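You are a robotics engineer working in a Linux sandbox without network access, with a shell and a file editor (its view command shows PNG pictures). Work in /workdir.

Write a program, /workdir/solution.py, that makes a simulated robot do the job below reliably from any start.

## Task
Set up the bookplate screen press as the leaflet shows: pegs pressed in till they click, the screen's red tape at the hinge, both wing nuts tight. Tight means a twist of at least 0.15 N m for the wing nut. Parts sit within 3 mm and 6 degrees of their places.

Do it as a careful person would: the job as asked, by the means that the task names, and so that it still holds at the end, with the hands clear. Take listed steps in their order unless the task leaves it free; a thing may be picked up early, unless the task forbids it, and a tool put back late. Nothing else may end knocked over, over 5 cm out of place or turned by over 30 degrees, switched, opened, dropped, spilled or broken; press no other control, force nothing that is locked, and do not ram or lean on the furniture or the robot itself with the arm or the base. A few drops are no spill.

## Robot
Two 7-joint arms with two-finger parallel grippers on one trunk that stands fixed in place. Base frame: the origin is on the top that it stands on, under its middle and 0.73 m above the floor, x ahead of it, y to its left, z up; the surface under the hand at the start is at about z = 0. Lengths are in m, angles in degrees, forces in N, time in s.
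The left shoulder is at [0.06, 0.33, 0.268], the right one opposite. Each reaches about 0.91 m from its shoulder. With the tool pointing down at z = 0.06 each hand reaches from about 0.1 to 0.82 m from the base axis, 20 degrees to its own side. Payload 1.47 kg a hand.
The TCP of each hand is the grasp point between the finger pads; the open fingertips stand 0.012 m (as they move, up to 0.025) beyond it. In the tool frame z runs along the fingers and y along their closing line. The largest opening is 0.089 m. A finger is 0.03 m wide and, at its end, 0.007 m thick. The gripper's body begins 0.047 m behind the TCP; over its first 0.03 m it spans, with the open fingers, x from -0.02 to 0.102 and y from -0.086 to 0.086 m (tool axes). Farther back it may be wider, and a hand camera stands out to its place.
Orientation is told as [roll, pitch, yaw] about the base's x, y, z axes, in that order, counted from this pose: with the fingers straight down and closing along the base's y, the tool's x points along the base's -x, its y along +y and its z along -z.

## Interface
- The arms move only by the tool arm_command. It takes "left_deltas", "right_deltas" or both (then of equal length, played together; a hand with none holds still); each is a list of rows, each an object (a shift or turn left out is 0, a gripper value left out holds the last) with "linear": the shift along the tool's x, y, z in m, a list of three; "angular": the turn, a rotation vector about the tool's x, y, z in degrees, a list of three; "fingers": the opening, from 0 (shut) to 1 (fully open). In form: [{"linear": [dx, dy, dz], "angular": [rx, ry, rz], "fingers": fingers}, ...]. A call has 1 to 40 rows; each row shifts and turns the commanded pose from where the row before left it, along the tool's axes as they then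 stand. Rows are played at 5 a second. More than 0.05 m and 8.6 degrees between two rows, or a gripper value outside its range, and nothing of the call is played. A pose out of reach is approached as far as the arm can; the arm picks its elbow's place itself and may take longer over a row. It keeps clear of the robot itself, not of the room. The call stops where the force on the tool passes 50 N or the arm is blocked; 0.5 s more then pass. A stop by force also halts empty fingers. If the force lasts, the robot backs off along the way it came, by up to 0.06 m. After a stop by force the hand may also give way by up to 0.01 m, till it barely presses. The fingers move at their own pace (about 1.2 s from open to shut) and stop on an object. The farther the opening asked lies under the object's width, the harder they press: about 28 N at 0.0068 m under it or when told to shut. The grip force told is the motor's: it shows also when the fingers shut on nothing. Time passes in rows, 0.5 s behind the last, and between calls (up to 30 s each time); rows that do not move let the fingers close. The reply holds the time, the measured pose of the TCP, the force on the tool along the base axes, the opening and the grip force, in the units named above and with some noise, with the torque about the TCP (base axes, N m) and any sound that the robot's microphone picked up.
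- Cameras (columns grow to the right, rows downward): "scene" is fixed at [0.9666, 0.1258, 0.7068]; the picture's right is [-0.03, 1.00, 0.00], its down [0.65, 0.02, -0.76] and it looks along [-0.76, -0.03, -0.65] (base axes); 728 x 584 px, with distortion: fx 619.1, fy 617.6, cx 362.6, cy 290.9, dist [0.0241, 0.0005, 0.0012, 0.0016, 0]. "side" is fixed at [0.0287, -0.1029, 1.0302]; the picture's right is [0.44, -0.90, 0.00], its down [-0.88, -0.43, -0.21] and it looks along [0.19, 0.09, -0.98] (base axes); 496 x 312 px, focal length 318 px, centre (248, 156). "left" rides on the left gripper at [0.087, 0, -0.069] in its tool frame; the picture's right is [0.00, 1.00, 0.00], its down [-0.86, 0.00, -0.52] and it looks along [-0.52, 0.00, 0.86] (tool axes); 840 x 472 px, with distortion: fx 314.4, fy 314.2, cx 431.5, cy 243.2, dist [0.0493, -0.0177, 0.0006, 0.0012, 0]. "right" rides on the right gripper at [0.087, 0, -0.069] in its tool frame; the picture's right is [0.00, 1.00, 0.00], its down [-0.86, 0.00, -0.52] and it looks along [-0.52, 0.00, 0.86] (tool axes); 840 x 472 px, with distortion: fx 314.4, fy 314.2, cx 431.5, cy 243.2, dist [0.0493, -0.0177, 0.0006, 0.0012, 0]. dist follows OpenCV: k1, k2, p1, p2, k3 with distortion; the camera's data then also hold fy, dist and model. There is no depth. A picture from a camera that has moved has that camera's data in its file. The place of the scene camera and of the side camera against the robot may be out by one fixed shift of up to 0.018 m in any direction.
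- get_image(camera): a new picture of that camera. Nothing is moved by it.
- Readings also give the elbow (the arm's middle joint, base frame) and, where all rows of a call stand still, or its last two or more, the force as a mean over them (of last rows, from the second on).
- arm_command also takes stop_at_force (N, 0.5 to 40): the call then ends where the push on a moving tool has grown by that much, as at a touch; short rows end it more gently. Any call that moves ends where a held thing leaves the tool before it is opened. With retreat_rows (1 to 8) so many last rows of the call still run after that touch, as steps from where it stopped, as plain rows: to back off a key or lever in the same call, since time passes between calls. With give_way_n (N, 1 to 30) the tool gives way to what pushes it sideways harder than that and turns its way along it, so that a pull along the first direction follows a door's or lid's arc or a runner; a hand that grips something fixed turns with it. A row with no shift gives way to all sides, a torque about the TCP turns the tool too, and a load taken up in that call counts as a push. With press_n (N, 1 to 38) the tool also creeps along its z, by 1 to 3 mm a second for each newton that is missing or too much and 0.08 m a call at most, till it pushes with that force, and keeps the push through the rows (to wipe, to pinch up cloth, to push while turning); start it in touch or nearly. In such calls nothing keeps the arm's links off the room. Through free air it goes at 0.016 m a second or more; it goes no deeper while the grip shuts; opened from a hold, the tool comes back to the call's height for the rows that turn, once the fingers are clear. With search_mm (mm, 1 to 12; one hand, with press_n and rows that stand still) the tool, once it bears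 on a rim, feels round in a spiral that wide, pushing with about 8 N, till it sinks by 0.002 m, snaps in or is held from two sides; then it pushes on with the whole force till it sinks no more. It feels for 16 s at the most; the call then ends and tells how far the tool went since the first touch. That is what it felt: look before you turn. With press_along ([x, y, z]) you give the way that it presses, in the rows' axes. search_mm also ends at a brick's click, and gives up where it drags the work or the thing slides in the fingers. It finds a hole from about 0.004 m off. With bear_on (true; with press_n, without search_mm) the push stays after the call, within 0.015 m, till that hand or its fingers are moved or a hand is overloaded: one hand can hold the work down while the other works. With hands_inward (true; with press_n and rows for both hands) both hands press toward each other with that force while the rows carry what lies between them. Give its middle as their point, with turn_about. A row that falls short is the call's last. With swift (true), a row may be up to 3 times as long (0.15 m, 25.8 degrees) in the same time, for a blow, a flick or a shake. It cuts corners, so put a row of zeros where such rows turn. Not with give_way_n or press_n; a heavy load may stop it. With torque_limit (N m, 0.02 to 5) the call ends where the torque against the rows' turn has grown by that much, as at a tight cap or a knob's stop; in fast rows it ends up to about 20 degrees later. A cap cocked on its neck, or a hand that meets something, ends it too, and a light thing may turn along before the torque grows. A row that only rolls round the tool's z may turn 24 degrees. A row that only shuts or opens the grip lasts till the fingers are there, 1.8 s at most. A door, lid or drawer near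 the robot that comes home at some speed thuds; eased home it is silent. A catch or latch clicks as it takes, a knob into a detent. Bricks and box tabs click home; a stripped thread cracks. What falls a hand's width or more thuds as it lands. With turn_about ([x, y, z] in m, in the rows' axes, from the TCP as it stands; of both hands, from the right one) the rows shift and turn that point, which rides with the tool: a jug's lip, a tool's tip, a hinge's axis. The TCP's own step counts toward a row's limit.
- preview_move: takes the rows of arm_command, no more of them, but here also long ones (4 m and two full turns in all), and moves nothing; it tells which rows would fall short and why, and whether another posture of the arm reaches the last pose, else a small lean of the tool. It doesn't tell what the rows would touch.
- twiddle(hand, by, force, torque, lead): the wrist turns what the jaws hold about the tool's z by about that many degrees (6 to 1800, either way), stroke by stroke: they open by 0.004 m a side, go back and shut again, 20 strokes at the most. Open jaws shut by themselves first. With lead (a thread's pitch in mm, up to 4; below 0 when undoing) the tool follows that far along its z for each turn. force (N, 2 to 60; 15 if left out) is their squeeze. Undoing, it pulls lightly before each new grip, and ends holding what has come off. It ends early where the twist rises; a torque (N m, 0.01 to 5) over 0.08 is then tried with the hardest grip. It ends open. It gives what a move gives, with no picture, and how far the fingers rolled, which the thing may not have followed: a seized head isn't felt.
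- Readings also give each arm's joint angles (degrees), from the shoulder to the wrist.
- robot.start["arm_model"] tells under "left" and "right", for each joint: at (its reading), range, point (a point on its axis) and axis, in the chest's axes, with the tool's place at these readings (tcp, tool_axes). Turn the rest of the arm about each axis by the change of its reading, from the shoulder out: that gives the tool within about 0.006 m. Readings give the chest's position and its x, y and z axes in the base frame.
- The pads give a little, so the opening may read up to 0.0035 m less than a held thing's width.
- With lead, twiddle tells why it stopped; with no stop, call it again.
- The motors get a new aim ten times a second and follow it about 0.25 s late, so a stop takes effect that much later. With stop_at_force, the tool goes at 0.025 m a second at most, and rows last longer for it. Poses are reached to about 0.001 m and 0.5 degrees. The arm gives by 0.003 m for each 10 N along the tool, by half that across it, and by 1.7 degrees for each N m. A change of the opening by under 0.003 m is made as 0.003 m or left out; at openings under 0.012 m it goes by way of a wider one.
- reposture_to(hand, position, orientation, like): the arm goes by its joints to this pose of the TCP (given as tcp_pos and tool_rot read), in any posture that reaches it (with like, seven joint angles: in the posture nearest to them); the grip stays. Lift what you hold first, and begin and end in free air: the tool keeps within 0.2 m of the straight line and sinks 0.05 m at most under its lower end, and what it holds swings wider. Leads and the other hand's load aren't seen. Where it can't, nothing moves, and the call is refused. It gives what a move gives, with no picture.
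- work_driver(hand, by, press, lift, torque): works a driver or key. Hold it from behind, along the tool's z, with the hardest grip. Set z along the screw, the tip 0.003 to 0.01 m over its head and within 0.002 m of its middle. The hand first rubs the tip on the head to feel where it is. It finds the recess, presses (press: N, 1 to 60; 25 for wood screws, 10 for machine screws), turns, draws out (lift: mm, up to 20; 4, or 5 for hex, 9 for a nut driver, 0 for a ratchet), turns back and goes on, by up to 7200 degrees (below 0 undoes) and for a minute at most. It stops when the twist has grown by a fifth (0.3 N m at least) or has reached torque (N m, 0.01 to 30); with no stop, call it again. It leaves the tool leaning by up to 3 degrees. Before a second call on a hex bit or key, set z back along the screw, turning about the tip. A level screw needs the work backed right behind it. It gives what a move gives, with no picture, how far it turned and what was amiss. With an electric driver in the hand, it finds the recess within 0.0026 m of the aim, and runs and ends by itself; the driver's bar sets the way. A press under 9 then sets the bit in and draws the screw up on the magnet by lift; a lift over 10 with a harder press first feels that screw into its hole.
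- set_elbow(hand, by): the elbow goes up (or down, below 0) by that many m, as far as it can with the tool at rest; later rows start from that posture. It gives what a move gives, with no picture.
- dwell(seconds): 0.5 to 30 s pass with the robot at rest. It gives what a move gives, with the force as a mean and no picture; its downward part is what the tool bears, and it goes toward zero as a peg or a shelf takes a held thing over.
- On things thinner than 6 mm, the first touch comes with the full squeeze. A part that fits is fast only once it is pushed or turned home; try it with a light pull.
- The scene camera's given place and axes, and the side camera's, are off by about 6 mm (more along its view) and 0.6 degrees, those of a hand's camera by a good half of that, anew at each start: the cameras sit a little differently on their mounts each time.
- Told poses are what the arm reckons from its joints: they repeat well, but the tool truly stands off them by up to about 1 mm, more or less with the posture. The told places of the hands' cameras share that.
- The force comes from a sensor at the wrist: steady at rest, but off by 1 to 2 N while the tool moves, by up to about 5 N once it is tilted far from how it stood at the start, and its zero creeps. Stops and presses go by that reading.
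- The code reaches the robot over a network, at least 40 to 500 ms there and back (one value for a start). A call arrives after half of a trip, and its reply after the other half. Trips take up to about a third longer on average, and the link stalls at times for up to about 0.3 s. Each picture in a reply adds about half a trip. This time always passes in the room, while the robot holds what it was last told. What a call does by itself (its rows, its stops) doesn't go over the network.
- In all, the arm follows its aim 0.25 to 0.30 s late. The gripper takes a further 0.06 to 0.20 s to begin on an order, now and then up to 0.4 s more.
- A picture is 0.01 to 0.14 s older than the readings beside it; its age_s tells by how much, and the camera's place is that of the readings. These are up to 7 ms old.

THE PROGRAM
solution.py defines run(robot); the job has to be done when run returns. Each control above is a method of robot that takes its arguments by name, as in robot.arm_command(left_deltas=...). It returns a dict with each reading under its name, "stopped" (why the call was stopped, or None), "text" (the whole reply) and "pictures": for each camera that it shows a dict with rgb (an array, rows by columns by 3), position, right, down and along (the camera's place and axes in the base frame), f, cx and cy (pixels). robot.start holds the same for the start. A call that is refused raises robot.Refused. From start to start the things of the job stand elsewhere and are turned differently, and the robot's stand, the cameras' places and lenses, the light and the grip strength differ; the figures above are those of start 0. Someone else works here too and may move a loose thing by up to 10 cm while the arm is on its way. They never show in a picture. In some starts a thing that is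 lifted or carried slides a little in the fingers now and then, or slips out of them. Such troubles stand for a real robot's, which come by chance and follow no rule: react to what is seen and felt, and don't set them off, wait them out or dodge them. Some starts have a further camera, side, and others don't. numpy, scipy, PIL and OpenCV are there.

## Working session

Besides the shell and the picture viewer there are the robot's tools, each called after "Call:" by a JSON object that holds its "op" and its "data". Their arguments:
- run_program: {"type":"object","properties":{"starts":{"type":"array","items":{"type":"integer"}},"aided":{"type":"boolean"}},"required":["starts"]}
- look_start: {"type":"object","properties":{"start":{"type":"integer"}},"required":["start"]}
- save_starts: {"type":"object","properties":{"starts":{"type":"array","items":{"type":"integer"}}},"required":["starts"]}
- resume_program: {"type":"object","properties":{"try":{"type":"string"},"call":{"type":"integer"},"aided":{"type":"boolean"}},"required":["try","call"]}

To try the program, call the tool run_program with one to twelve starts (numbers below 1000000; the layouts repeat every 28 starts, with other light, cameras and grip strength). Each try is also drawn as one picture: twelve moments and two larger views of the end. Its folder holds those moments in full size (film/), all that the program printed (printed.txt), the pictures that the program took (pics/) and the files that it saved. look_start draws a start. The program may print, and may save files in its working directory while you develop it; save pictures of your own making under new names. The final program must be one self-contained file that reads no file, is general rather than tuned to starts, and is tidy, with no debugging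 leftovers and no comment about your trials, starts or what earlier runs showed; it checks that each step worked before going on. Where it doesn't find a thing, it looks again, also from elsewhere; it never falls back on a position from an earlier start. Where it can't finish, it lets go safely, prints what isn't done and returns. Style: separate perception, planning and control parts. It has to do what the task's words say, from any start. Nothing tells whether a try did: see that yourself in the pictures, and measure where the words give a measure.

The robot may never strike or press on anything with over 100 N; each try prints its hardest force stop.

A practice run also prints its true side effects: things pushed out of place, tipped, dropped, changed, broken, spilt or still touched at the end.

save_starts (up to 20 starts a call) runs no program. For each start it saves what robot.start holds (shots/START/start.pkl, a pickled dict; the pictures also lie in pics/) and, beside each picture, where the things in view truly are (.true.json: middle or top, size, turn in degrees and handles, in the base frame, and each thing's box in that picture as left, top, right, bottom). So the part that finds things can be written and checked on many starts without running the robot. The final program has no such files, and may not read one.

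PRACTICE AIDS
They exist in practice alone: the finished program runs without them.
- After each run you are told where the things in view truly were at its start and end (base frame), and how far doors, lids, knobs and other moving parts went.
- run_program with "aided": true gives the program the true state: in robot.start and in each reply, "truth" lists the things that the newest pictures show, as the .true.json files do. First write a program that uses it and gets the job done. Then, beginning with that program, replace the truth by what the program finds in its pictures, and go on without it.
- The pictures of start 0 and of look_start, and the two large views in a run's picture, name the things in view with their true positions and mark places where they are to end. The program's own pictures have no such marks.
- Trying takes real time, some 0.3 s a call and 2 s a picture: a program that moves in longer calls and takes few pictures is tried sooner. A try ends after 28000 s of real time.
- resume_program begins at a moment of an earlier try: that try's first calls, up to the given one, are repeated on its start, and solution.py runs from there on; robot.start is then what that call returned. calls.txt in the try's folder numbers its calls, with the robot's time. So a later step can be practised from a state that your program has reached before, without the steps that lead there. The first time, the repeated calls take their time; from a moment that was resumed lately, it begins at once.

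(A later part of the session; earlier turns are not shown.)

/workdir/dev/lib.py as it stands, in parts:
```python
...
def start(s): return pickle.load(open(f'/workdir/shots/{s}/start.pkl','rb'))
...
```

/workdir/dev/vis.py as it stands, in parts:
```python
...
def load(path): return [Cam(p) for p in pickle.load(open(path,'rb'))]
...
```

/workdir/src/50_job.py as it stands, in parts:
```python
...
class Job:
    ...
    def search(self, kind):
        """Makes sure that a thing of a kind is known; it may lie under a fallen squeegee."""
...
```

```bash
cd /workdir && cat > dev/t_flip.py <<'EOF'
import re,sys,glob,numpy as np
for d in sys.argv[1:]:
    L=[l for l in open(d+'/trace.txt') if ' q[' in l]; prev={}; n=0; big=0; shown=0
    for l in L:
        w=l.split(); q=np.array(re.search(r' q\[([^]]*)\]',l)[1].split(),float); h=w[3]
        f=abs(q[2])>100; big+=f
        if f and not prev.get(h,(0,))[0]: print(d,'flip at',w[0],h,w[2],w[4],prev[h][1],'->',q)
        if not f and prev.get(h,(0,))[0]: print(d,'  back at',w[0],h,w[2],w[4],prev[h][1],'->',q)
        prev[h]=(f,q)
    print(d,len(L),big,'elbow calls',sum('set_e' in l for l in L))
EOF
python3 dev/t_flip.py runs/026_*; python3 - <<'EOF'
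import pickle
s=pickle.load(open('/workdir/shots/0/start.pkl','rb')); print(s['arm_model']['left']['range'], s['arm_model']['right']['range'])
EOF
```

```text
runs/026_start116 3137 0 elbow calls 67
runs/026_start117 920 0 elbow calls 38
runs/026_start118 2686 0 elbow calls 55
runs/026_start119 flip at 451 l arm_c 8 [-20. -11.  95. 145.  19.  36.  68.] -> [-39. -18. 116. 145.  32.  32.  58.]
runs/026_start119   back at 455 l arm_c 1 [-35. -16. 112. 145.  29.  32.  60.] -> [-20.  -9.  96. 145.  17.  35.  69.]
runs/026_start119 flip at 482 r arm_c 29 [-19.   4.  45. 142.  65.  58.  77.] -> [-44. -41. 102. 130.  53.  54. 100.]
runs/026_start119 1154 396 elbow calls 181
runs/026_start120 1038 0 elbow calls 65
runs/026_start121 flip at 849 r arm_c 7 [ 24.  45.  44.  79. -31.  69. -38.] -> [-52.  22. 110. 135. -25.  55. -91.]
runs/026_start121   back at 2043 r arm_c 27 [-142.   37.  131.  157.  -34.   54.  -98.] -> [ -47.   40.   65.  132.   39.    5. -100.]
runs/026_start121 1879 677 elbow calls 107
runs/026_start122 1036 0 elbow calls 68
runs/026_start123 922 0 elbow calls 33
runs/026_start124 flip at 256 r arm_c 30 [-19.   1.  47. 144.  66.  56.  79.] -> [-49. -44. 107. 122.  53.  56. 102.]
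runs/026_start124   back at 897 r arm_c 7 [-105.   38.  102.  136.  -55.   59. -101.] -> [ -66.   42.   70.  108.  -72.   52. -108.]
runs/026_start124 879 296 elbow calls 71
runs/026_start125 1181 0 elbow calls 78
runs/026_start126 522 0 elbow calls 39
runs/026_start29 flip at 430 r arm_c 26 [ -6.   2.  32. 144.  67.  58.  77.] -> [-63. -36. 124. 114.  39.  51.  85.]
runs/026_start29 870 130 elbow calls 67
[[-175.0, 175.0], [-116.0, 118.0], [-175.0, 175.0], [-3.0, 181.0], [-175.0, 175.0], [-95.0, 178.0], [-175.0, 175.0]] [[-175.0, 175.0], [-116.0, 118.0], [-175.0, 175.0], [-3.0, 181.0], [-175.0, 175.0], [-95.0, 178.0], [-175.0, 175.0]]
```

```bash
cd /workdir && show(){ awk -v a=$2 -v b=$3 '/^[0-9]/{n=$1} n>=a&&n<=b' runs/026_start$1/trace.txt | sed -e 's/  */ /g; s/F\[[^]]*\] M\[[^]]*\]//; s/arm_c //; s/{}//g' | cut -c1-200; }; show 124 250 272; echo; show 121 843 856; echo; show 119 478 490
```

```text
250 400.0 l 2  p[346.3 91.5 167.6] r[33.3, 39.8, 112.8]  w14.8/0.1 q[ 84 -21 -67 147 40 54 -88] 
251 401.1 dwell l 0  p[346.3 91.5 167.5] r[33.5, 39.8, 112.9]  w14.8/0.2 q[ 84 -20 -67 146 40 54 -88] 
252 404.4 l 12  p[308.7 421.5 230.9] r[-2.0, 17.0, 94.9]  w14.8/0.1 q[ 20 -54 -43 149 -17 76 -90] 
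253 405.9 set_e l 0  p[309. 421.4 231.1] r[-1.9, 17.0, 94.8]  w14.8/0.1 q[ -17 -39 -14 150 8 73 -115] 
254 407.6 l 5  p[199.3 519.6 259.6] r[0.0, 0.0, 100.0]  w14.8/0.0 q[ -31 -53 -16 151 -13 81 -119] 
255 408.7 set_e l 0  p[199.8 519.5 259.5] r[0.2, 0.0, 100.0]  w14.8/0.1 q[ -38 -51 -11 151 -9 80 -123] 
256 415.6 r 30  p[270.5 98.3 69.6] r[0.0, -0.1, 105.2]  w15.2/27.7 q[-49 -44 107 122 53 56 102] 
257 417.3 set_e r 0  p[270. 98.4 69.8] r[0.0, 0.0, 105.1]  w15.6/28.0 q[-89 -17 153 126 12 39 130] 
258 418.4 dwell r 0  p[270. 98.4 69.8] r[0.0, 0.1, 105.1]  w15.6/28.0 q[-89 -17 152 126 12 39 130] 
259 PIC r #33
# fit_load black peg (False,) [0. 0. 0.7][-0.2 0. 0. ] TRUE d[0.2 0.7 0.8] y91.0 t0 cpu0.2
# measure_board [-0.1 0.2 0.9][ 0.1 0. -0.1] [457. 29.7 0.9] h-0.2 s0.1 e0.86 cpu0.2
260 420.0 r 1  p[270.2 98.8 62.8] r[0.1, 0.1, 105.1]  w15.6/27.3 q[-89 -18 153 126 13 38 129] 
261 421.1 dwell r 0  p[270.3 98.8 62.9] r[0.0, 0.1, 105.1]  w15.6/28.0 q[-89 -18 153 126 13 38 129] 
262 422.0 r 1  p[270.3 98.7 60.7] r[0.0, 0.1, 105.1]  w15.6/28.0 q[-89 -19 153 126 14 38 129] 
263 422.9 r 1  p[269.9 99.1 59.3] r[0.1, 0.0, 105.1]  w15.6/27.7 q[-89 -19 153 126 14 38 129] 
264 423.8 r 1  p[270. 99. 58.5] r[0.1, 0.1, 105.0]  w15.6/28.3 q[-89 -19 153 126 14 38 129] 
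265 424.7 r 1  p[269.9 98.9 58.3] r[0.0, 0.0, 105.0]  w15.6/27.9 q[-89 -19 153 126 14 38 129] 
266 425.6 r 1  p[269.5 98.6 58. ] r[-0.3, -0.4, 105.1]  w15.6/28.0 q[-89 -19 153 127 14 37 129] 
# lower limit5.0 above7.7 off[-0.5 -0.1] F[-0.2 1.7 5.1] click0 cpu0.0
267 426.4 r 1  p[269.6 98.7 57.4] r[-0.3, -0.4, 105.0]  w15.6/27.8 q[-89 -19 153 127 14 37 129] 
268 427.3 r 1  p[269.7 98.7 56.4] r[-0.3, -0.5, 105.0]  w15.6/28.4 q[-89 -19 153 127 14 37 128] 
269 428.2 r 1  p[269.7 98.8 55.9] r[-0.3, -0.4, 105.0]  w15.6/27.7 q[-89 -19 153 127 14 37 129] 
270 429.1 r 1  p[269.7 98.6 55.9] r[-0.4, -0.6, 105.0]  w15.6/28.0 q[-89 -19 153 127 15 36 128] 
271 430.0 r 1  p[269.7 98.4 55.3] r[-0.4, -0.6, 105.0]  w15.6/28.5 q[-89 -19 153 127 15 36 128] 
272 430.9 r 1  p[269.6 98.3 55.3] r[-0.5, -0.6, 105.0]  w15.6/27.9 q[-89 -19 153 127 15 36 128] 
# lower limit12.0 above5.0 off[-0.4 -0.4] F[ 0.5 0.7 12.1] click0 cpu0.0

843 1179.5 r 1  p[425.4 184.5 95.6] r[-0.4, 0.1, -69.4]  w13.7/27.4 q[ 24 48 43 82 -34 64 -38] 
# wrench True in 6 calls, left 0.21 cpu0.0
844 1180.9 r 1  p[425.4 184.5 95.6] r[-0.4, 0.1, -69.9]  w45.6/0.0 q[ 24 48 43 82 -34 64 -37] 
845 1181.9 r 2  p[425.3 184.5 106.2] r[-0.4, 0.1, -69.9]  w46.0/0.0 q[ 24 47 43 81 -33 65 -37] 
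846 1182.7 r 1  p[424.6 183.9 139.9] r[-0.4, 0.1, -69.9]  w45.6/0.0 q[ 24 45 44 80 -31 69 -38] 
847 1183.7 dwell r 0  p[425. 184.7 140.5] r[-0.4, 0.1, -69.9]  w45.6/0.2 q[ 24 45 44 79 -31 69 -38] 
848 PIC r #72
# measure_board [0.3 0.1 0.2][-0.1 0. 0. ] [456.5 129. 0.2] h-0.5 s0.1 e0.74 cpu0.2
# inspect wing nut True [0.5 0.1 0.4][ 0.2 0.2 130.6] TRUE d[-0.6 -0.6 -0.8] y-140.0 t0 cpu0.4
# STATE 12 call 848
# STEP 13 wing nut 2
# PICK wing nut [ 590.3 -107.5 6.9] left cost1.5 slant45 open40
849 1189.5 r 7  p[297.9 2.6 165.7] r[0.3, -0.2, -14.6]  w46.0/0.0 q[-52 22 110 135 -25 55 -91] 
850 1190.8 set_e r 0  p[298.2 2.9 166.2] r[0.1, 0.0, -14.7]  w45.6/0.0 q[ -75 11 131 135 -10 52 -103] 
851 1194.2 r 14  p[ 356.1 -268.1 129.1] r[0.3, 0.1, -33.7]  w45.6/0.0 q[-115 40 126 156 -38 56 -105] 
852 1195.5 set_e r 0  p[ 356.2 -267.4 129.6] r[0.0, 0.0, -34.0]  w45.6/0.2 q[-143 27 154 158 -16 48 -122] 
853 1198.5 r 12  p[ 311.9 -501.3 130.1] r[0.2, 0.2, -80.5]  w45.6/0.1 q[-159 41 124 155 -40 58 -102] 
854 1199.6 set_e r 0  p[ 312.2 -501. 129.9] r[0.1, 0.1, -80.4]  w45.6/0.1 q[-171 33 136 157 -29 52 -111] 
855 1202.0 r 9  p[ 203.8 -522.6 259.8] r[0.2, -0.2, -99.7]  w45.6/0.0 q[-163 76 140 147 -40 101 -85] 
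856 1203.0 set_e r 0  p[ 204.5 -522.2 259.9] r[0.0, -0.1, -99.6]  w45.6/0.0 q[-174 67 143 148 -34 93 -94] 

478 782.2 l 2  p[346.9 91.1 168. ] r[33.3, 40.0, 112.8]  w14.8/0.0 q[ -7 -8 20 144 57 69 -101] 
479 783.5 dwell l 0  p[347. 91. 167.9] r[33.3, 40.0, 112.8]  w14.8/0.0 q[ -7 -7 20 144 57 69 -101] 
480 786.7 l 12  p[309.7 422.5 231.1] r[-2.3, 17.0, 94.7]  w14.8/0.1 q[ -33 -38 -1 149 16 75 -124] 
481 788.5 l 5  p[200.1 520.5 258.9] r[-0.2, 0.1, 100.0]  w14.8/0.1 q[ -45 -50 -6 151 -5 79 -128] 
482 795.2 r 29  p[270.5 62.6 71.2] r[0.1, -0.2, 104.9]  w15.6/28.1 q[-44 -41 102 130 53 54 100] 
483 797.0 set_e r 0  p[270.5 62.5 71. ] r[0.1, -0.2, 104.9]  w16.0/28.0 q[-84 -12 146 133 12 37 128] 
484 798.2 dwell r 0  p[270.4 62.6 71. ] r[0.1, -0.2, 104.9]  w16.0/27.8 q[-84 -12 146 133 12 37 128] 
485 PIC r #49
# fit_load black peg (False,) [ 0.4 0.2 -0.2][-0.4 0. -0. ] TRUE d[-0.2 0.7 0.5] y-177.0 t3 cpu0.1
# measure_board [ 0.1 -0.2 0.9][ 0.1 -0. -0.1] [457.1 130.3 0.9] h-0.1 s0.1 e0.76 cpu0.2
486 799.9 r 1  p[269.9 62.3 64.5] r[0.0, -0.4, 105.0]  w16.0/28.3 q[-84 -13 146 134 13 36 127] 
487 801.1 dwell r 0  p[269.9 62.2 64.5] r[0.0, -0.6, 105.0]  w16.0/27.6 q[-84 -13 146 134 13 36 127] 
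488 802.1 r 1  p[269.9 62.2 61.8] r[0.0, -0.6, 105.0]  w16.0/28.0 q[-84 -14 146 134 14 35 127] 
489 803.0 r 1  p[270. 62.1 60.8] r[0.0, -0.6, 105.0]  w16.0/27.9 q[-84 -14 147 134 14 35 127] 
490 804.0 r 1  p[269.2 62.5 59.6] r[0.2, -0.5, 105.1]  w16.0/27.8 q[-87 -14 149 134 13 35 127] 
```

```bash
cd /workdir; grep -l "repos" runs/*/trace.txt runs/*/calls.txt 2>/dev/null | head
```

```text
runs/009_start31/trace.txt
runs/010_start0/trace.txt
runs/011_start0/trace.txt
runs/012_start0/trace.txt
runs/013_start0/trace.txt
runs/014_start0/trace.txt
runs/015_start34/trace.txt
runs/015_start38/trace.txt
runs/015_start41/trace.txt
runs/015_start48/trace.txt
```

```bash
cd /workdir
grep -h "repos" runs/009_start31/trace.txt runs/013_start0/trace.txt runs/015_start34/trace.txt | sed -e 's/  */ /g; s/F\[[^]]*\] M\[[^]]*\]//' | cut -c1-330 | head -14; grep -h -i "refus" runs/0{09,10,11,12,13,14,15,16}*/{printed,trace}.txt | cut -c1-300 | sort | uniq -c | sort -rn | head; grep -h "reposture" runs/015_start34/calls.txt | head -3 | cut -c1-400
```

```text
5 10.1 repos r 0 {} p[ 476.3 -338.8 265.8] r[0.1, 8.5, -36.4]  w88.7/0.1 q[ 16 -6 -19 116 3 77 -147] {'stopped': 'stopped (right hand): the arm was blocked (forearm on something outside); the commanded pose is now the measur', 'the right forearm leant on something, up to 50 N': '', 'hardest press of base, trunk or arm so far': '
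16 26.7 repos r 0 {} p[ 466.6 -336.2 265. ] r[0.5, 9.3, -38.0]  w88.7/0.1 q[ 16 -8 -19 118 3 77 -145] {'stopped': 'stopped (right hand): the arm was blocked (forearm on something outside); the commanded pose is now the measur', 'the right forearm leant on something, up to 24 N': '', 'hardest press of base, trunk or arm so far': 
71 139.8 repos r 0 {} p[ 353.1 -534.5 285.5] r[-2.0, -1.4, -79.1]  w85.1/1.5 q[ -1 -26 -26 130 -14 75 -122] {'stopped': 'stopped (right hand): the force on the tool passed its limit at 66 N (the readings are from after the stop); t', 'hardest press of base, trunk or arm so far': '48 N', 'stops so far': '6, the hardest at 66 N', 
75 144.5 repos r 0 {} p[ 358.4 -527.7 289.6] r[1.6, -1.6, -84.1]  w78.5/0.0 q[ -2 -29 -26 131 -13 73 -117] {'stopped': 'stopped (right hand): the force on the tool passed its limit at 84 N (the readings are from after the stop); t', 'hardest press of base, trunk or arm so far': '48 N', 'stops so far': '8, the hardest at 85 N', '
79 149.4 repos r 0 {} p[ 366.8 -515.9 288.4] r[5.9, -1.7, -91.0]  w66.9/0.6 q[ -2 -32 -25 135 -13 69 -109] {'stopped': 'stopped (right hand): the force on the tool passed its limit at 66 N (the readings are from after the stop); t', 'hardest press of base, trunk or arm so far': '48 N', 'stops so far': '10, the hardest at 85 N', 
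83 154.2 repos r 0 {} p[ 378.4 -491.4 287.1] r[10.9, 2.7, -105.7]  w53.2/0.1 q[ -1 -35 -24 139 -11 64 -92] {'stopped': 'stopped (right hand): the force on the tool passed its limit at 104 N (the readings are from after the stop); ', 'hardest press of base, trunk or arm so far': '48 N', 'stops so far': '12, the hardest at 104 N',
87 159.3 repos r 0 {} p[ 380. -487.1 292.6] r[9.3, 2.0, -115.8]  w46.7/0.8 q[ 1 -35 -23 138 -13 66 -79] {'stopped': 'stopped (right hand): the force on the tool passed its limit at 65 N (the readings are from after the stop); t', 'hardest press of base, trunk or arm so far': '48 N', 'stops so far': '14, the hardest at 104 N', 's
91 164.1 repos r 0 {} p[ 381.4 -449.5 285.6] r[9.4, 2.1, -114.5]  w44.8/0.1 q[ 4 -37 -20 141 -13 66 -74] {'stopped': 'stopped (right hand): the force on the tool passed its limit at 50 N (the readings are from after the stop); t', 'hardest press of base, trunk or arm so far': '48 N', 'stops so far': '16, the hardest at 104 N', '
134 254.0 repos r 0 {} p[ 408.6 -408.6 181.8] r[0.9, -7.4, -116.6]  w41.6/0.0 q[ 1 -18 -9 142 -12 57 -64] {'stopped': 'stopped (right hand): the force on the tool passed its limit at 71 N (the readings are from after the stop); t', 'hardest press of base, trunk or arm so far': '48 N', 'stops so far': '18, the hardest at 104 N', 
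2 5.9 repos l 0 {} p[249.7 480. 215.7] r[-0.2, -0.2, 89.9]  w88.9/0.0 q[ -36 -48 -2 158 -2 70 -127] {}
16 23.3 repos r 0 {} p[425.4 74.8 140.6] r[-0.4, 0.0, -69.8]  w14.1/27.9 q[ 47 20 2 106 0 54 -62] {}
2 6.8 repos l 0 {} p[200.3 520.1 259.7] r[0.1, -0.1, 99.9]  w88.7/0.0 q[ -50 -50 -2 151 -2 79 -131] {}
5 21.0 repos r 0 {} p[ 200.3 -519.8 260.3] r[0.0, 0.0, -100.1]  w88.7/0.0 q[ -50 -50 -2 151 -2 79 -131] {}
2 6.8 s reposture_to
5 21.0 s reposture_to
```

```bash
cd /workdir && show(){ awk -v a=$2 -v b=$3 '/^[0-9]/{n=$1} n>=a&&n<=b' runs/026_start$1/trace.txt | sed -e 's/  */ /g; s/F\[[^]]*\] M\[[^]]*\]//; s/arm_c //; s/{}//g' | cut -c1-170; }; n=$(grep "STATE 13" runs/026_start117/trace.txt | awk '{print $5}'); show 117 $n $((n+22)) | head -40; echo; show 121 485 505 | head -40; grep -n -B3 "no clear way" runs/026_start12[05]/trace.txt | sed -e 's/  */ /g; s/F\[[^]]*\] M\[[^]]*\]//; s/arm_c //; s/{}//g' | cut -c1-190 | head -30
```

```text
930 PIC l #72
# measure_board [ 0.4 0.1 -0.1][ 0. 0. -0.1] [457.2 29.5 -0.1] h0.1 s0.0 e0.79 cpu0.3
# inspect wing nut True [-0. -0.2 0.8][ 0. -0.2 93.2] TRUE d[ 0.2 -0.8 0.6] y4.0 t0 cpu0.5
# STATE 13 call 930
# STEP 14 squeegee
# PICK squeegee [ 125.1 -202.5 27.2] left cost0.7 slant30 open30
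931 1371.9 l 36  p[ 146.7 -188.8 106.4] r[-1.8, -29.7, -141.2]  w45.6/0.0 q[ 40 19 34 123 31 36 85] 
932 1373.0 l 1  p[ 146.7 -188.4 106.3] r[-1.8, -29.6, -141.2]  w29.6/0.0 q[ 40 19 34 123 31 36 85] 
933 1374.2 dwell l 0  p[ 146.7 -188.4 106.3] r[-1.8, -29.6, -141.2]  w29.6/0.1 q[ 40 19 34 123 31 36 85] 
934 PIC l #73
# remeasure squeegee True [-0.9 0.6 -1.9][-1.3 1. 0. ] sc1.08>1.10 TRUE d[-0. -0.8 -0.7] y-52.0 t0 cpu0.8
# discover missing: cpu0.0
935 1376.2 l 1  p[ 144.8 -185. 103.9] r[-0.3, -30.5, -142.0]  w29.6/0.0 q[ 39 18 35 125 34 34 82] 
936 1378.5 l 8 {'stop_at_force': 8.0} p[ 130.4 -196.8 72.3] r[-0.3, -30.4, -142.0]  w29.6/0.0 q[ 42 24 34 124 33 28 83] 
937 1379.6 l 2 {'stop_at_force': 8.0} p[ 126.9 -199. 65.6] r[0.1, -30.7, -142.1]  w29.6/0.1 q[ 42 25 35 124 33 27 82] 
938 1381.2 l 1  p[ 127. -198.9 65.6] r[0.1, -30.7, -142.1]  w16.0/28.2 q[ 42 25 35 124 33 27 82] 
939 1382.7 l 4  p[ 127.3 -199.2 81.6] r[0.1, -30.7, -142.1]  w16.0/27.0 q[ 42 23 35 124 33 29 83] 
940 1383.5 l 1  p[ 138.2 -190.2 106.4] r[0.1, -30.7, -142.2]  w16.0/28.2 q[ 40 19 35 125 34 33 83] 
# PRINT squeegee: there is no clear way for the left hand
941 1392.1 dwell l 0  p[ 139.1 -190.5 106.5] r[0.1, -30.7, -142.2]  w16.0/27.9 q[ 40 19 35 125 34 33 83] 
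942 1394.2 l 7 {'stop_at_force': 8.0} p[ 138.9 -190. 141.2] r[0.1, -30.7, -142.2]  w16.0/28.0 q[ 39 14 36 124 34 39 85] 
# LAYDOWN
# PRINT clearing the left hand: there is no clear way for the left hand
943 1400.2 dwell l 0  p[ 138.9 -189.9 140.9] r[0.1, -30.7, -142.2]  w16.0/27.9 q[ 39 14 36 124 34 39 85] 
944 1402.3 l 7 {'stop_at_force': 8.0} p[ 138.7 -189.7 175.8] r[0.1, -30.7, -142.1]  w16.0/27.6 q[ 38 10 36 122 34 44 87] 
# LAYDOWN
# PRINT clearing the left hand: there is no clear way for the left hand
945 1408.2 dwell l 0  p[ 138.6 -189.7 175.6] r[0.1, -30.7, -142.2]  w16.0/28.2 q[ 38 10 36 122 34 44 87] 
# LAYDOWN
# PRINT clearing the left hand: there is no clear way for the left hand
946 1413.9 dwell l 0  p[ 138.6 -189.7 175.6] r[0.1, -30.7, -142.2]  w16.0/27.9 q[ 38 10 36 122 34 44 87] 
# LAYDOWN
# PRINT squeegee: there is no clear way for the left hand
947 1419.9 dwell l 0  p[ 138.6 -189.7 175.6] r[0.1, -30.7, -142.2]  w16.0/28.3 q[ 38 10 36 122 34 44 87] 
# LAYDOWN
# PRINT clearing the left hand: there is no clear way for the left hand
948 1425.7 dwell l 0  p[ 138.6 -189.7 175.6] r[0.1, -30.7, -142.2]  w16.0/27.6 q[ 38 10 36 122 34 44 87] 
# LAYDOWN
# PRINT clearing the left hand: there is no clear way for the left hand
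949 1431.5 dwell l 0  p[ 138.6 -189.7 175.6] r[0.1, -30.7, -142.2]  w16.0/27.3 q[ 38 10 36 122 34 44 87] 

485 PIC r #50
# measure_board [ 0.1 -0.3 0.1][-0. 0. -0.1] [456.9 129.1 0.1] h-0.5 s0.0 e0.63 cpu0.2
# inspect jaw True [-0.4 0.5 0.6][-0.1 -0.4 -0.1] TRUE d[-0.1 -0.1 0.6] y-90.0 t0 cpu0.2
# STATE 8 call 485
# STEP 9 jaw 2
# PICK jaw [ 89.7 211. 6.4] right cost0.4 slant38 open38
486 676.8 r 14  p[111.7 181. 78.4] r[0.9, -37.7, 124.7]  w31.9/0.1 q[ 28 23 54 135 58 11 75] 
487 677.8 set_e r 0  p[111.9 181.2 78.5] r[0.9, -37.7, 124.7]  w31.9/0.2 q[ 35 20 47 134 64 14 71] 
488 678.8 r 1  p[112.2 180.4 77.3] r[0.3, -37.9, 125.0]  w31.9/0.1 q[ 34 21 48 134 66 14 69] 
489 679.8 r 1  p[112.3 180.4 77.2] r[0.3, -37.9, 125.0]  w38.0/0.0 q[ 34 21 48 134 66 14 69] 
490 680.9 dwell r 0  p[112.3 180.4 77.3] r[0.3, -37.9, 125.0]  w38.0/0.0 q[ 34 21 48 134 66 14 69] 
491 PIC r #51
# remeasure jaw True [-1.2 0.3 -1.4][ 0.6 -0.4 -0.3] sc1.23>1.31 TRUE d[-0.4 -0.7 -0.3] y35.0 t23 cpu1.3
# discover missing: cpu0.0
492 683.3 r 1  p[112.8 179.7 75.5] r[1.1, -38.2, 124.5]  w38.0/0.0 q[ 34 21 48 134 66 14 69] 
493 685.5 r 8 {'stop_at_force': 8.0} p[ 99. 198.2 46.2] r[1.1, -38.2, 124.6]  w38.0/0.1 q[ 38 30 47 130 66 8 66] 
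494 686.5 r 2 {'stop_at_force': 8.0} p[ 96.7 202.3 40. ] r[1.1, -38.2, 124.5]  w38.0/0.1 q[ 38 32 47 129 66 6 66] 
495 687.9 r 1  p[ 96.8 202.3 40. ] r[1.1, -38.2, 124.5]  w23.9/28.0 q[ 38 32 47 129 66 6 66] 
496 689.3 r 4  p[ 96.5 202.1 55.4] r[1.0, -38.2, 124.5]  w23.9/27.7 q[ 39 28 46 130 65 9 69] 
497 690.1 r 1  p[106.8 186.8 77.7] r[1.1, -38.2, 124.5]  w23.9/27.7 q[ 36 21 47 133 65 14 71] 
# PRINT jaw 2: there is no clear way for the right hand
498 698.3 dwell r 0  p[107. 187.3 78.2] r[1.1, -38.2, 124.5]  w23.9/28.0 q[ 36 21 47 133 65 14 71] 
499 700.3 r 7 {'stop_at_force': 8.0} p[106.3 187.4 113.5] r[1.1, -38.2, 124.5]  w23.9/27.5 q[ 36 14 46 134 62 20 78] 
# LAYDOWN
# PRINT clearing the right hand: there is no clear way for the right hand
500 706.9 dwell r 0  p[106.1 187.5 113.4] r[1.1, -38.2, 124.5]  w23.9/27.5 q[ 36 14 46 133 62 20 78] 
501 708.9 r 7 {'stop_at_force': 8.0} p[105.9 187.5 148.4] r[1.1, -38.2, 124.5]  w23.9/27.9 q[ 35 8 45 133 59 26 83] 
# LAYDOWN
# PRINT clearing the right hand: there is no clear way for the right hand
502 715.3 dwell r 0  p[106. 187.6 148.4] r[1.1, -38.2, 124.5]  w23.9/27.8 q[ 35 8 45 133 59 26 83] 
503 717.3 r 7 {'stop_at_force': 8.0} p[106.2 187.7 183.4] r[1.1, -38.2, 124.5]  w23.9/27.7 q[ 34 2 45 132 57 32 88] 
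# LAYDOWN
504 724.2 r 16  p[ 57.9 -65.7 153.9] r[-9.7, -1.8, -126.4]  w23.9/28.4 q[ 53 -46 30 164 36 62 4] 
505 725.5 set_e r 0  p[ 57.7 -64.7 154. ] r[-9.5, -1.7, -126.3]  w23.9/28.4 q[ 54 -46 30 164 35 61 4] 
runs/026_start120/trace.txt-402-337 458.1 r 9  p[ 201.5 -519.4 262.4] r[0.2, -0.1, -100.2]  w22.8/0.0 q[ -21 -55 -23 150 -19 83 -112] 
runs/026_start120/trace.txt-403-338 459.2 set_e r 0  p[ 201.5 -519.5 261.9] r[0.1, -0.1, -100.2]  w22.8/0.0 q[ -38 -51 -11 151 -9 80 -123] 
runs/026_start120/trace.txt-404-339 460.0 r 1  p[ 200.8 -519.8 259.6] r[0.1, -0.1, -99.7]  w22.8/0.0 q[ -38 -51 -11 151 -9 80 -124] 
runs/026_start120/trace.txt:405:# PRINT black peg 2: there is no clear way for the left hand
runs/026_start120/trace.txt-406-# PICK black peg [ 150. -116.7 8.3] left cost2.7 slant0 open20
runs/026_start120/trace.txt:407:# PRINT black peg 2: there is no clear way for the left hand
--
runs/026_start125/trace.txt-472-402 636.1 set_e r 0  p[ 259.4 -393.8 128.7] r[0.1, 0.1, -119.1]  w22.7/0.0 q[ -6 -53 -14 174 -13 59 -69] 
runs/026_start125/trace.txt-473-403 638.6 r 9  p[ 199.4 -519.9 259.4] r[0.0, 0.0, -99.9]  w22.7/0.1 q[ -16 -57 -26 150 -22 85 -109] 
runs/026_start125/trace.txt-474-404 639.9 set_e r 0  p[ 199.3 -520.2 258.9] r[-0.1, 0.0, -100.0]  w22.7/0.1 q[ -40 -51 -10 151 -8 80 -125] 
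runs/026_start125/trace.txt:475:# PRINT black peg 2: there is no clear way for the left hand
runs/026_start125/trace.txt-476-# PICK black peg [ 72.8 -42.9 7.8] left cost2.0 slant30 open35
runs/026_start125/trace.txt:477:# PRINT black peg 2: there is no clear way for the left hand
```

```bash
cd /workdir && for d in runs/026_* runs/025_*; do grep -B1 "left the tool" $d/trace.txt | grep -v '^--' | grep -v PRINT| sed -e 's/  */ /g; s/F\[[^]]*\] M\[[^]]*\]//; s/arm_c //; s/{}//g; s/q\[.*//' | cut -c1-110 | paste - - | sed "s|^|${d##*_} |"; grep "left the tool" $d/trace.txt | grep PRINT | cut -c1-110; done; echo; for d in runs/026_*; do python3 - $d <<'EOF'
import sys,re,numpy as np
for l in open(sys.argv[1]+'/trace.txt'):
    m=re.match(r'# fit_load (.*?) \((.*?)\) \[(.*?)\]\[(.*?)\] TRUE d\[(.*?)\](.*)',l)
    if m:
        a,b,c=(np.array(m[k].split(),float) for k in (3,4,5))
        if np.linalg.norm(a)>2.5 or np.linalg.norm(b)>5 or np.linalg.norm(c)>2.2: print(sys.argv[1][-3:],m[1],m[2],a,b,'err',c,m[6][:12])
EOF
done | awk '{c[$1]++; if(c[$1]<9)print}'
```

```text
start118 # LAYDOWN	873 1159.5 l 38  p[422. 37.2 130.5] r[0.1, -0.1, 134.2]  w0.0/22.9 
start118 # LAYDOWN	1194 1537.5 l 20  p[436. 62.8 129.6] r[-0.2, -0.3, -138.1]  w0.0/21.2 
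start118 # LAYDOWN	2680 3173.9 l 7  p[458.9 49.7 130.3] r[-0.2, 0.3, 32.1]  w0.0/23.3 
# PRINT spacer 2: the left hand fell short (stopped in row 34 (left hand): the held thing left the tool; the c
# PRINT spacer 2: the left hand fell short (stopped in row 7 (left hand): the held thing left the tool; the co
# PRINT spacer 2: the left hand fell short (stopped in row 3 (left hand): the held thing left the tool; the co
start119 # HANDOVER	392 648.6 l 14  p[140.2 0.2 102.9] r[0.0, -0.5, -163.5]  w0.0/23.1 
start119 # measure_board [-0.5 0.7 0.4][ 0. -0. -0.3] [456.6 130.7 0.4] h0.1 s0.0 e0.72 cpu0.2	758 1222.7 r 23  p[298.7 -64.4 137.8] r[1.3, -12.7, -63.5]  w0.0/23.2 
# PRINT black peg 2: the left hand fell short (stopped in row 1 (left hand): the held thing left the tool; the
# PRINT spacer 2: the right hand fell short (stopped in row 14 (right hand): the held thing left the tool; the
start124 826 1231.1 r 4  p[ 498.3 -197.9 45.1] r[0.0, 0.2, -127.9]  w19.6/27.9 	827 1232.3 r 1  p[ 498.4 -198.6 74.1] r[0.0, 0.2, -127.9]  w0.0/14.3 
# PRINT wing nut 2: the right hand fell short (stopped in row 1 (right hand): the held thing left the tool; th
start125 530 856.6 l 1  p[ 93.9 527.9 29.8] r[-0.1, -30.2, -32.3]  w58.1/26.9 	531 858.1 l 4  p[ 94.1 528.6 46.3] r[0.0, -30.2, -32.3]  w38.1/1.0 
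start125 # HANDOVER	1157 1842.7 l 39  p[ 404.5 -158.9 128.8] r[-2.3, 8.6, -165.6]  w0.3/1.4 
start125 # LAYDOWN	1175 1871.5 l 7  p[ 380. -258.8 130.9] r[-4.5, -1.0, 52.4]  w27.3/1.5 
# PRINT platen: the left hand fell short (stopped in row 4 (left hand): the held thing left the tool; the comm
# PRINT squeegee: the left hand fell short (stopped in row 5 (left hand): the held thing left the tool; the co
# PRINT squeegee: the left hand fell short (stopped in row 5 (left hand): the held thing left the tool; the co
start29 699 1375.3 l 2 {'stop_at_force': 8.0} p[136.1 419.1 35.6] r[-0.7, -43.4, -142.7]  w78.0/0.0 	700 1377.8 l 1  p[136.1 419. 35.1] r[-0.8, -43.4, -142.6]  w0.0/21.2 

116 yellow peg np.False_, [ -0.1  -0.1 -12.5] [-0.  -1.8 -0. ] err [  1.1  -0.  -12.6]  y91.0 t7 cp
117 jaw False, [-0.3 -0.1  0.3] [-0.1 -0.4  0. ] err [ 0.6 -0.1  2.2]  y-90.0 t1 c
117 wing nut  [0.2 0.8 0.8] [-0.   0.1  0.1] err [ 1.5 -0.2  1.9]  y68.0 t50 c
117 wing nut  [0.2 1.4 0.5] [ 0.2  0.1 -0.1] err [0.3 0.3 2.2]  y-68.0 t50 
118 yellow peg False, [-0.3 -0.   0.6] [ 0.3 -0.1 -0. ] err [-2.2  0.3  0.6]  y-146.0 t0 
118 yellow peg False, [ 0.3 -0.3  0.6] [-0.   0.4  0. ] err [-1.   0.8  2.3]  y-88.0 t2 c
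118 platen False, [-0.1 -0.4  0.5] [-0.2 -0.1  0.1] err [-0.9  0.8  2.4]  y-90.0 t1 c
118 jaw False, [ 0.3 -0.2  0.1] [ 0.1 -0.4  0.1] err [-1.7 -0.1  1.9]  y-90.0 t1 c
118 spacer False, [-0.   0.1  0.1] [ 0.  -0.1 -0. ] err [-1.2  0.6  2.2]  y-167.0 t0 
119 black peg  [ 0.5 -1.7 -1.3] [0.4 0.2 0.1] err [-0.7 -0.6 -2.5]  y170.0 t50 
119 spacer False, [-0.1 -5.  -2.6] [-32.1  -0.    0.2] err [-1.8  1.2 -2.7]  y-14.0 t0 c
121 platen False, [-0.1  0.1 -4.5] [-1.1 -0.  -0.2] err [0.2 0.7 0.7]  y90.0 t1 cp
124 screen False, [-0.3 -0.5 -5. ] [-0.1  0.3 -0.1] err [ 0.1 -0.2  1. ]  y-90.0 t0 c
125 black peg False, [ 0.3 -0.  -2.9] [-0.1  0.1 -0. ] err [-0.6  0.2 -0.6]  y102.0 t1 c
```

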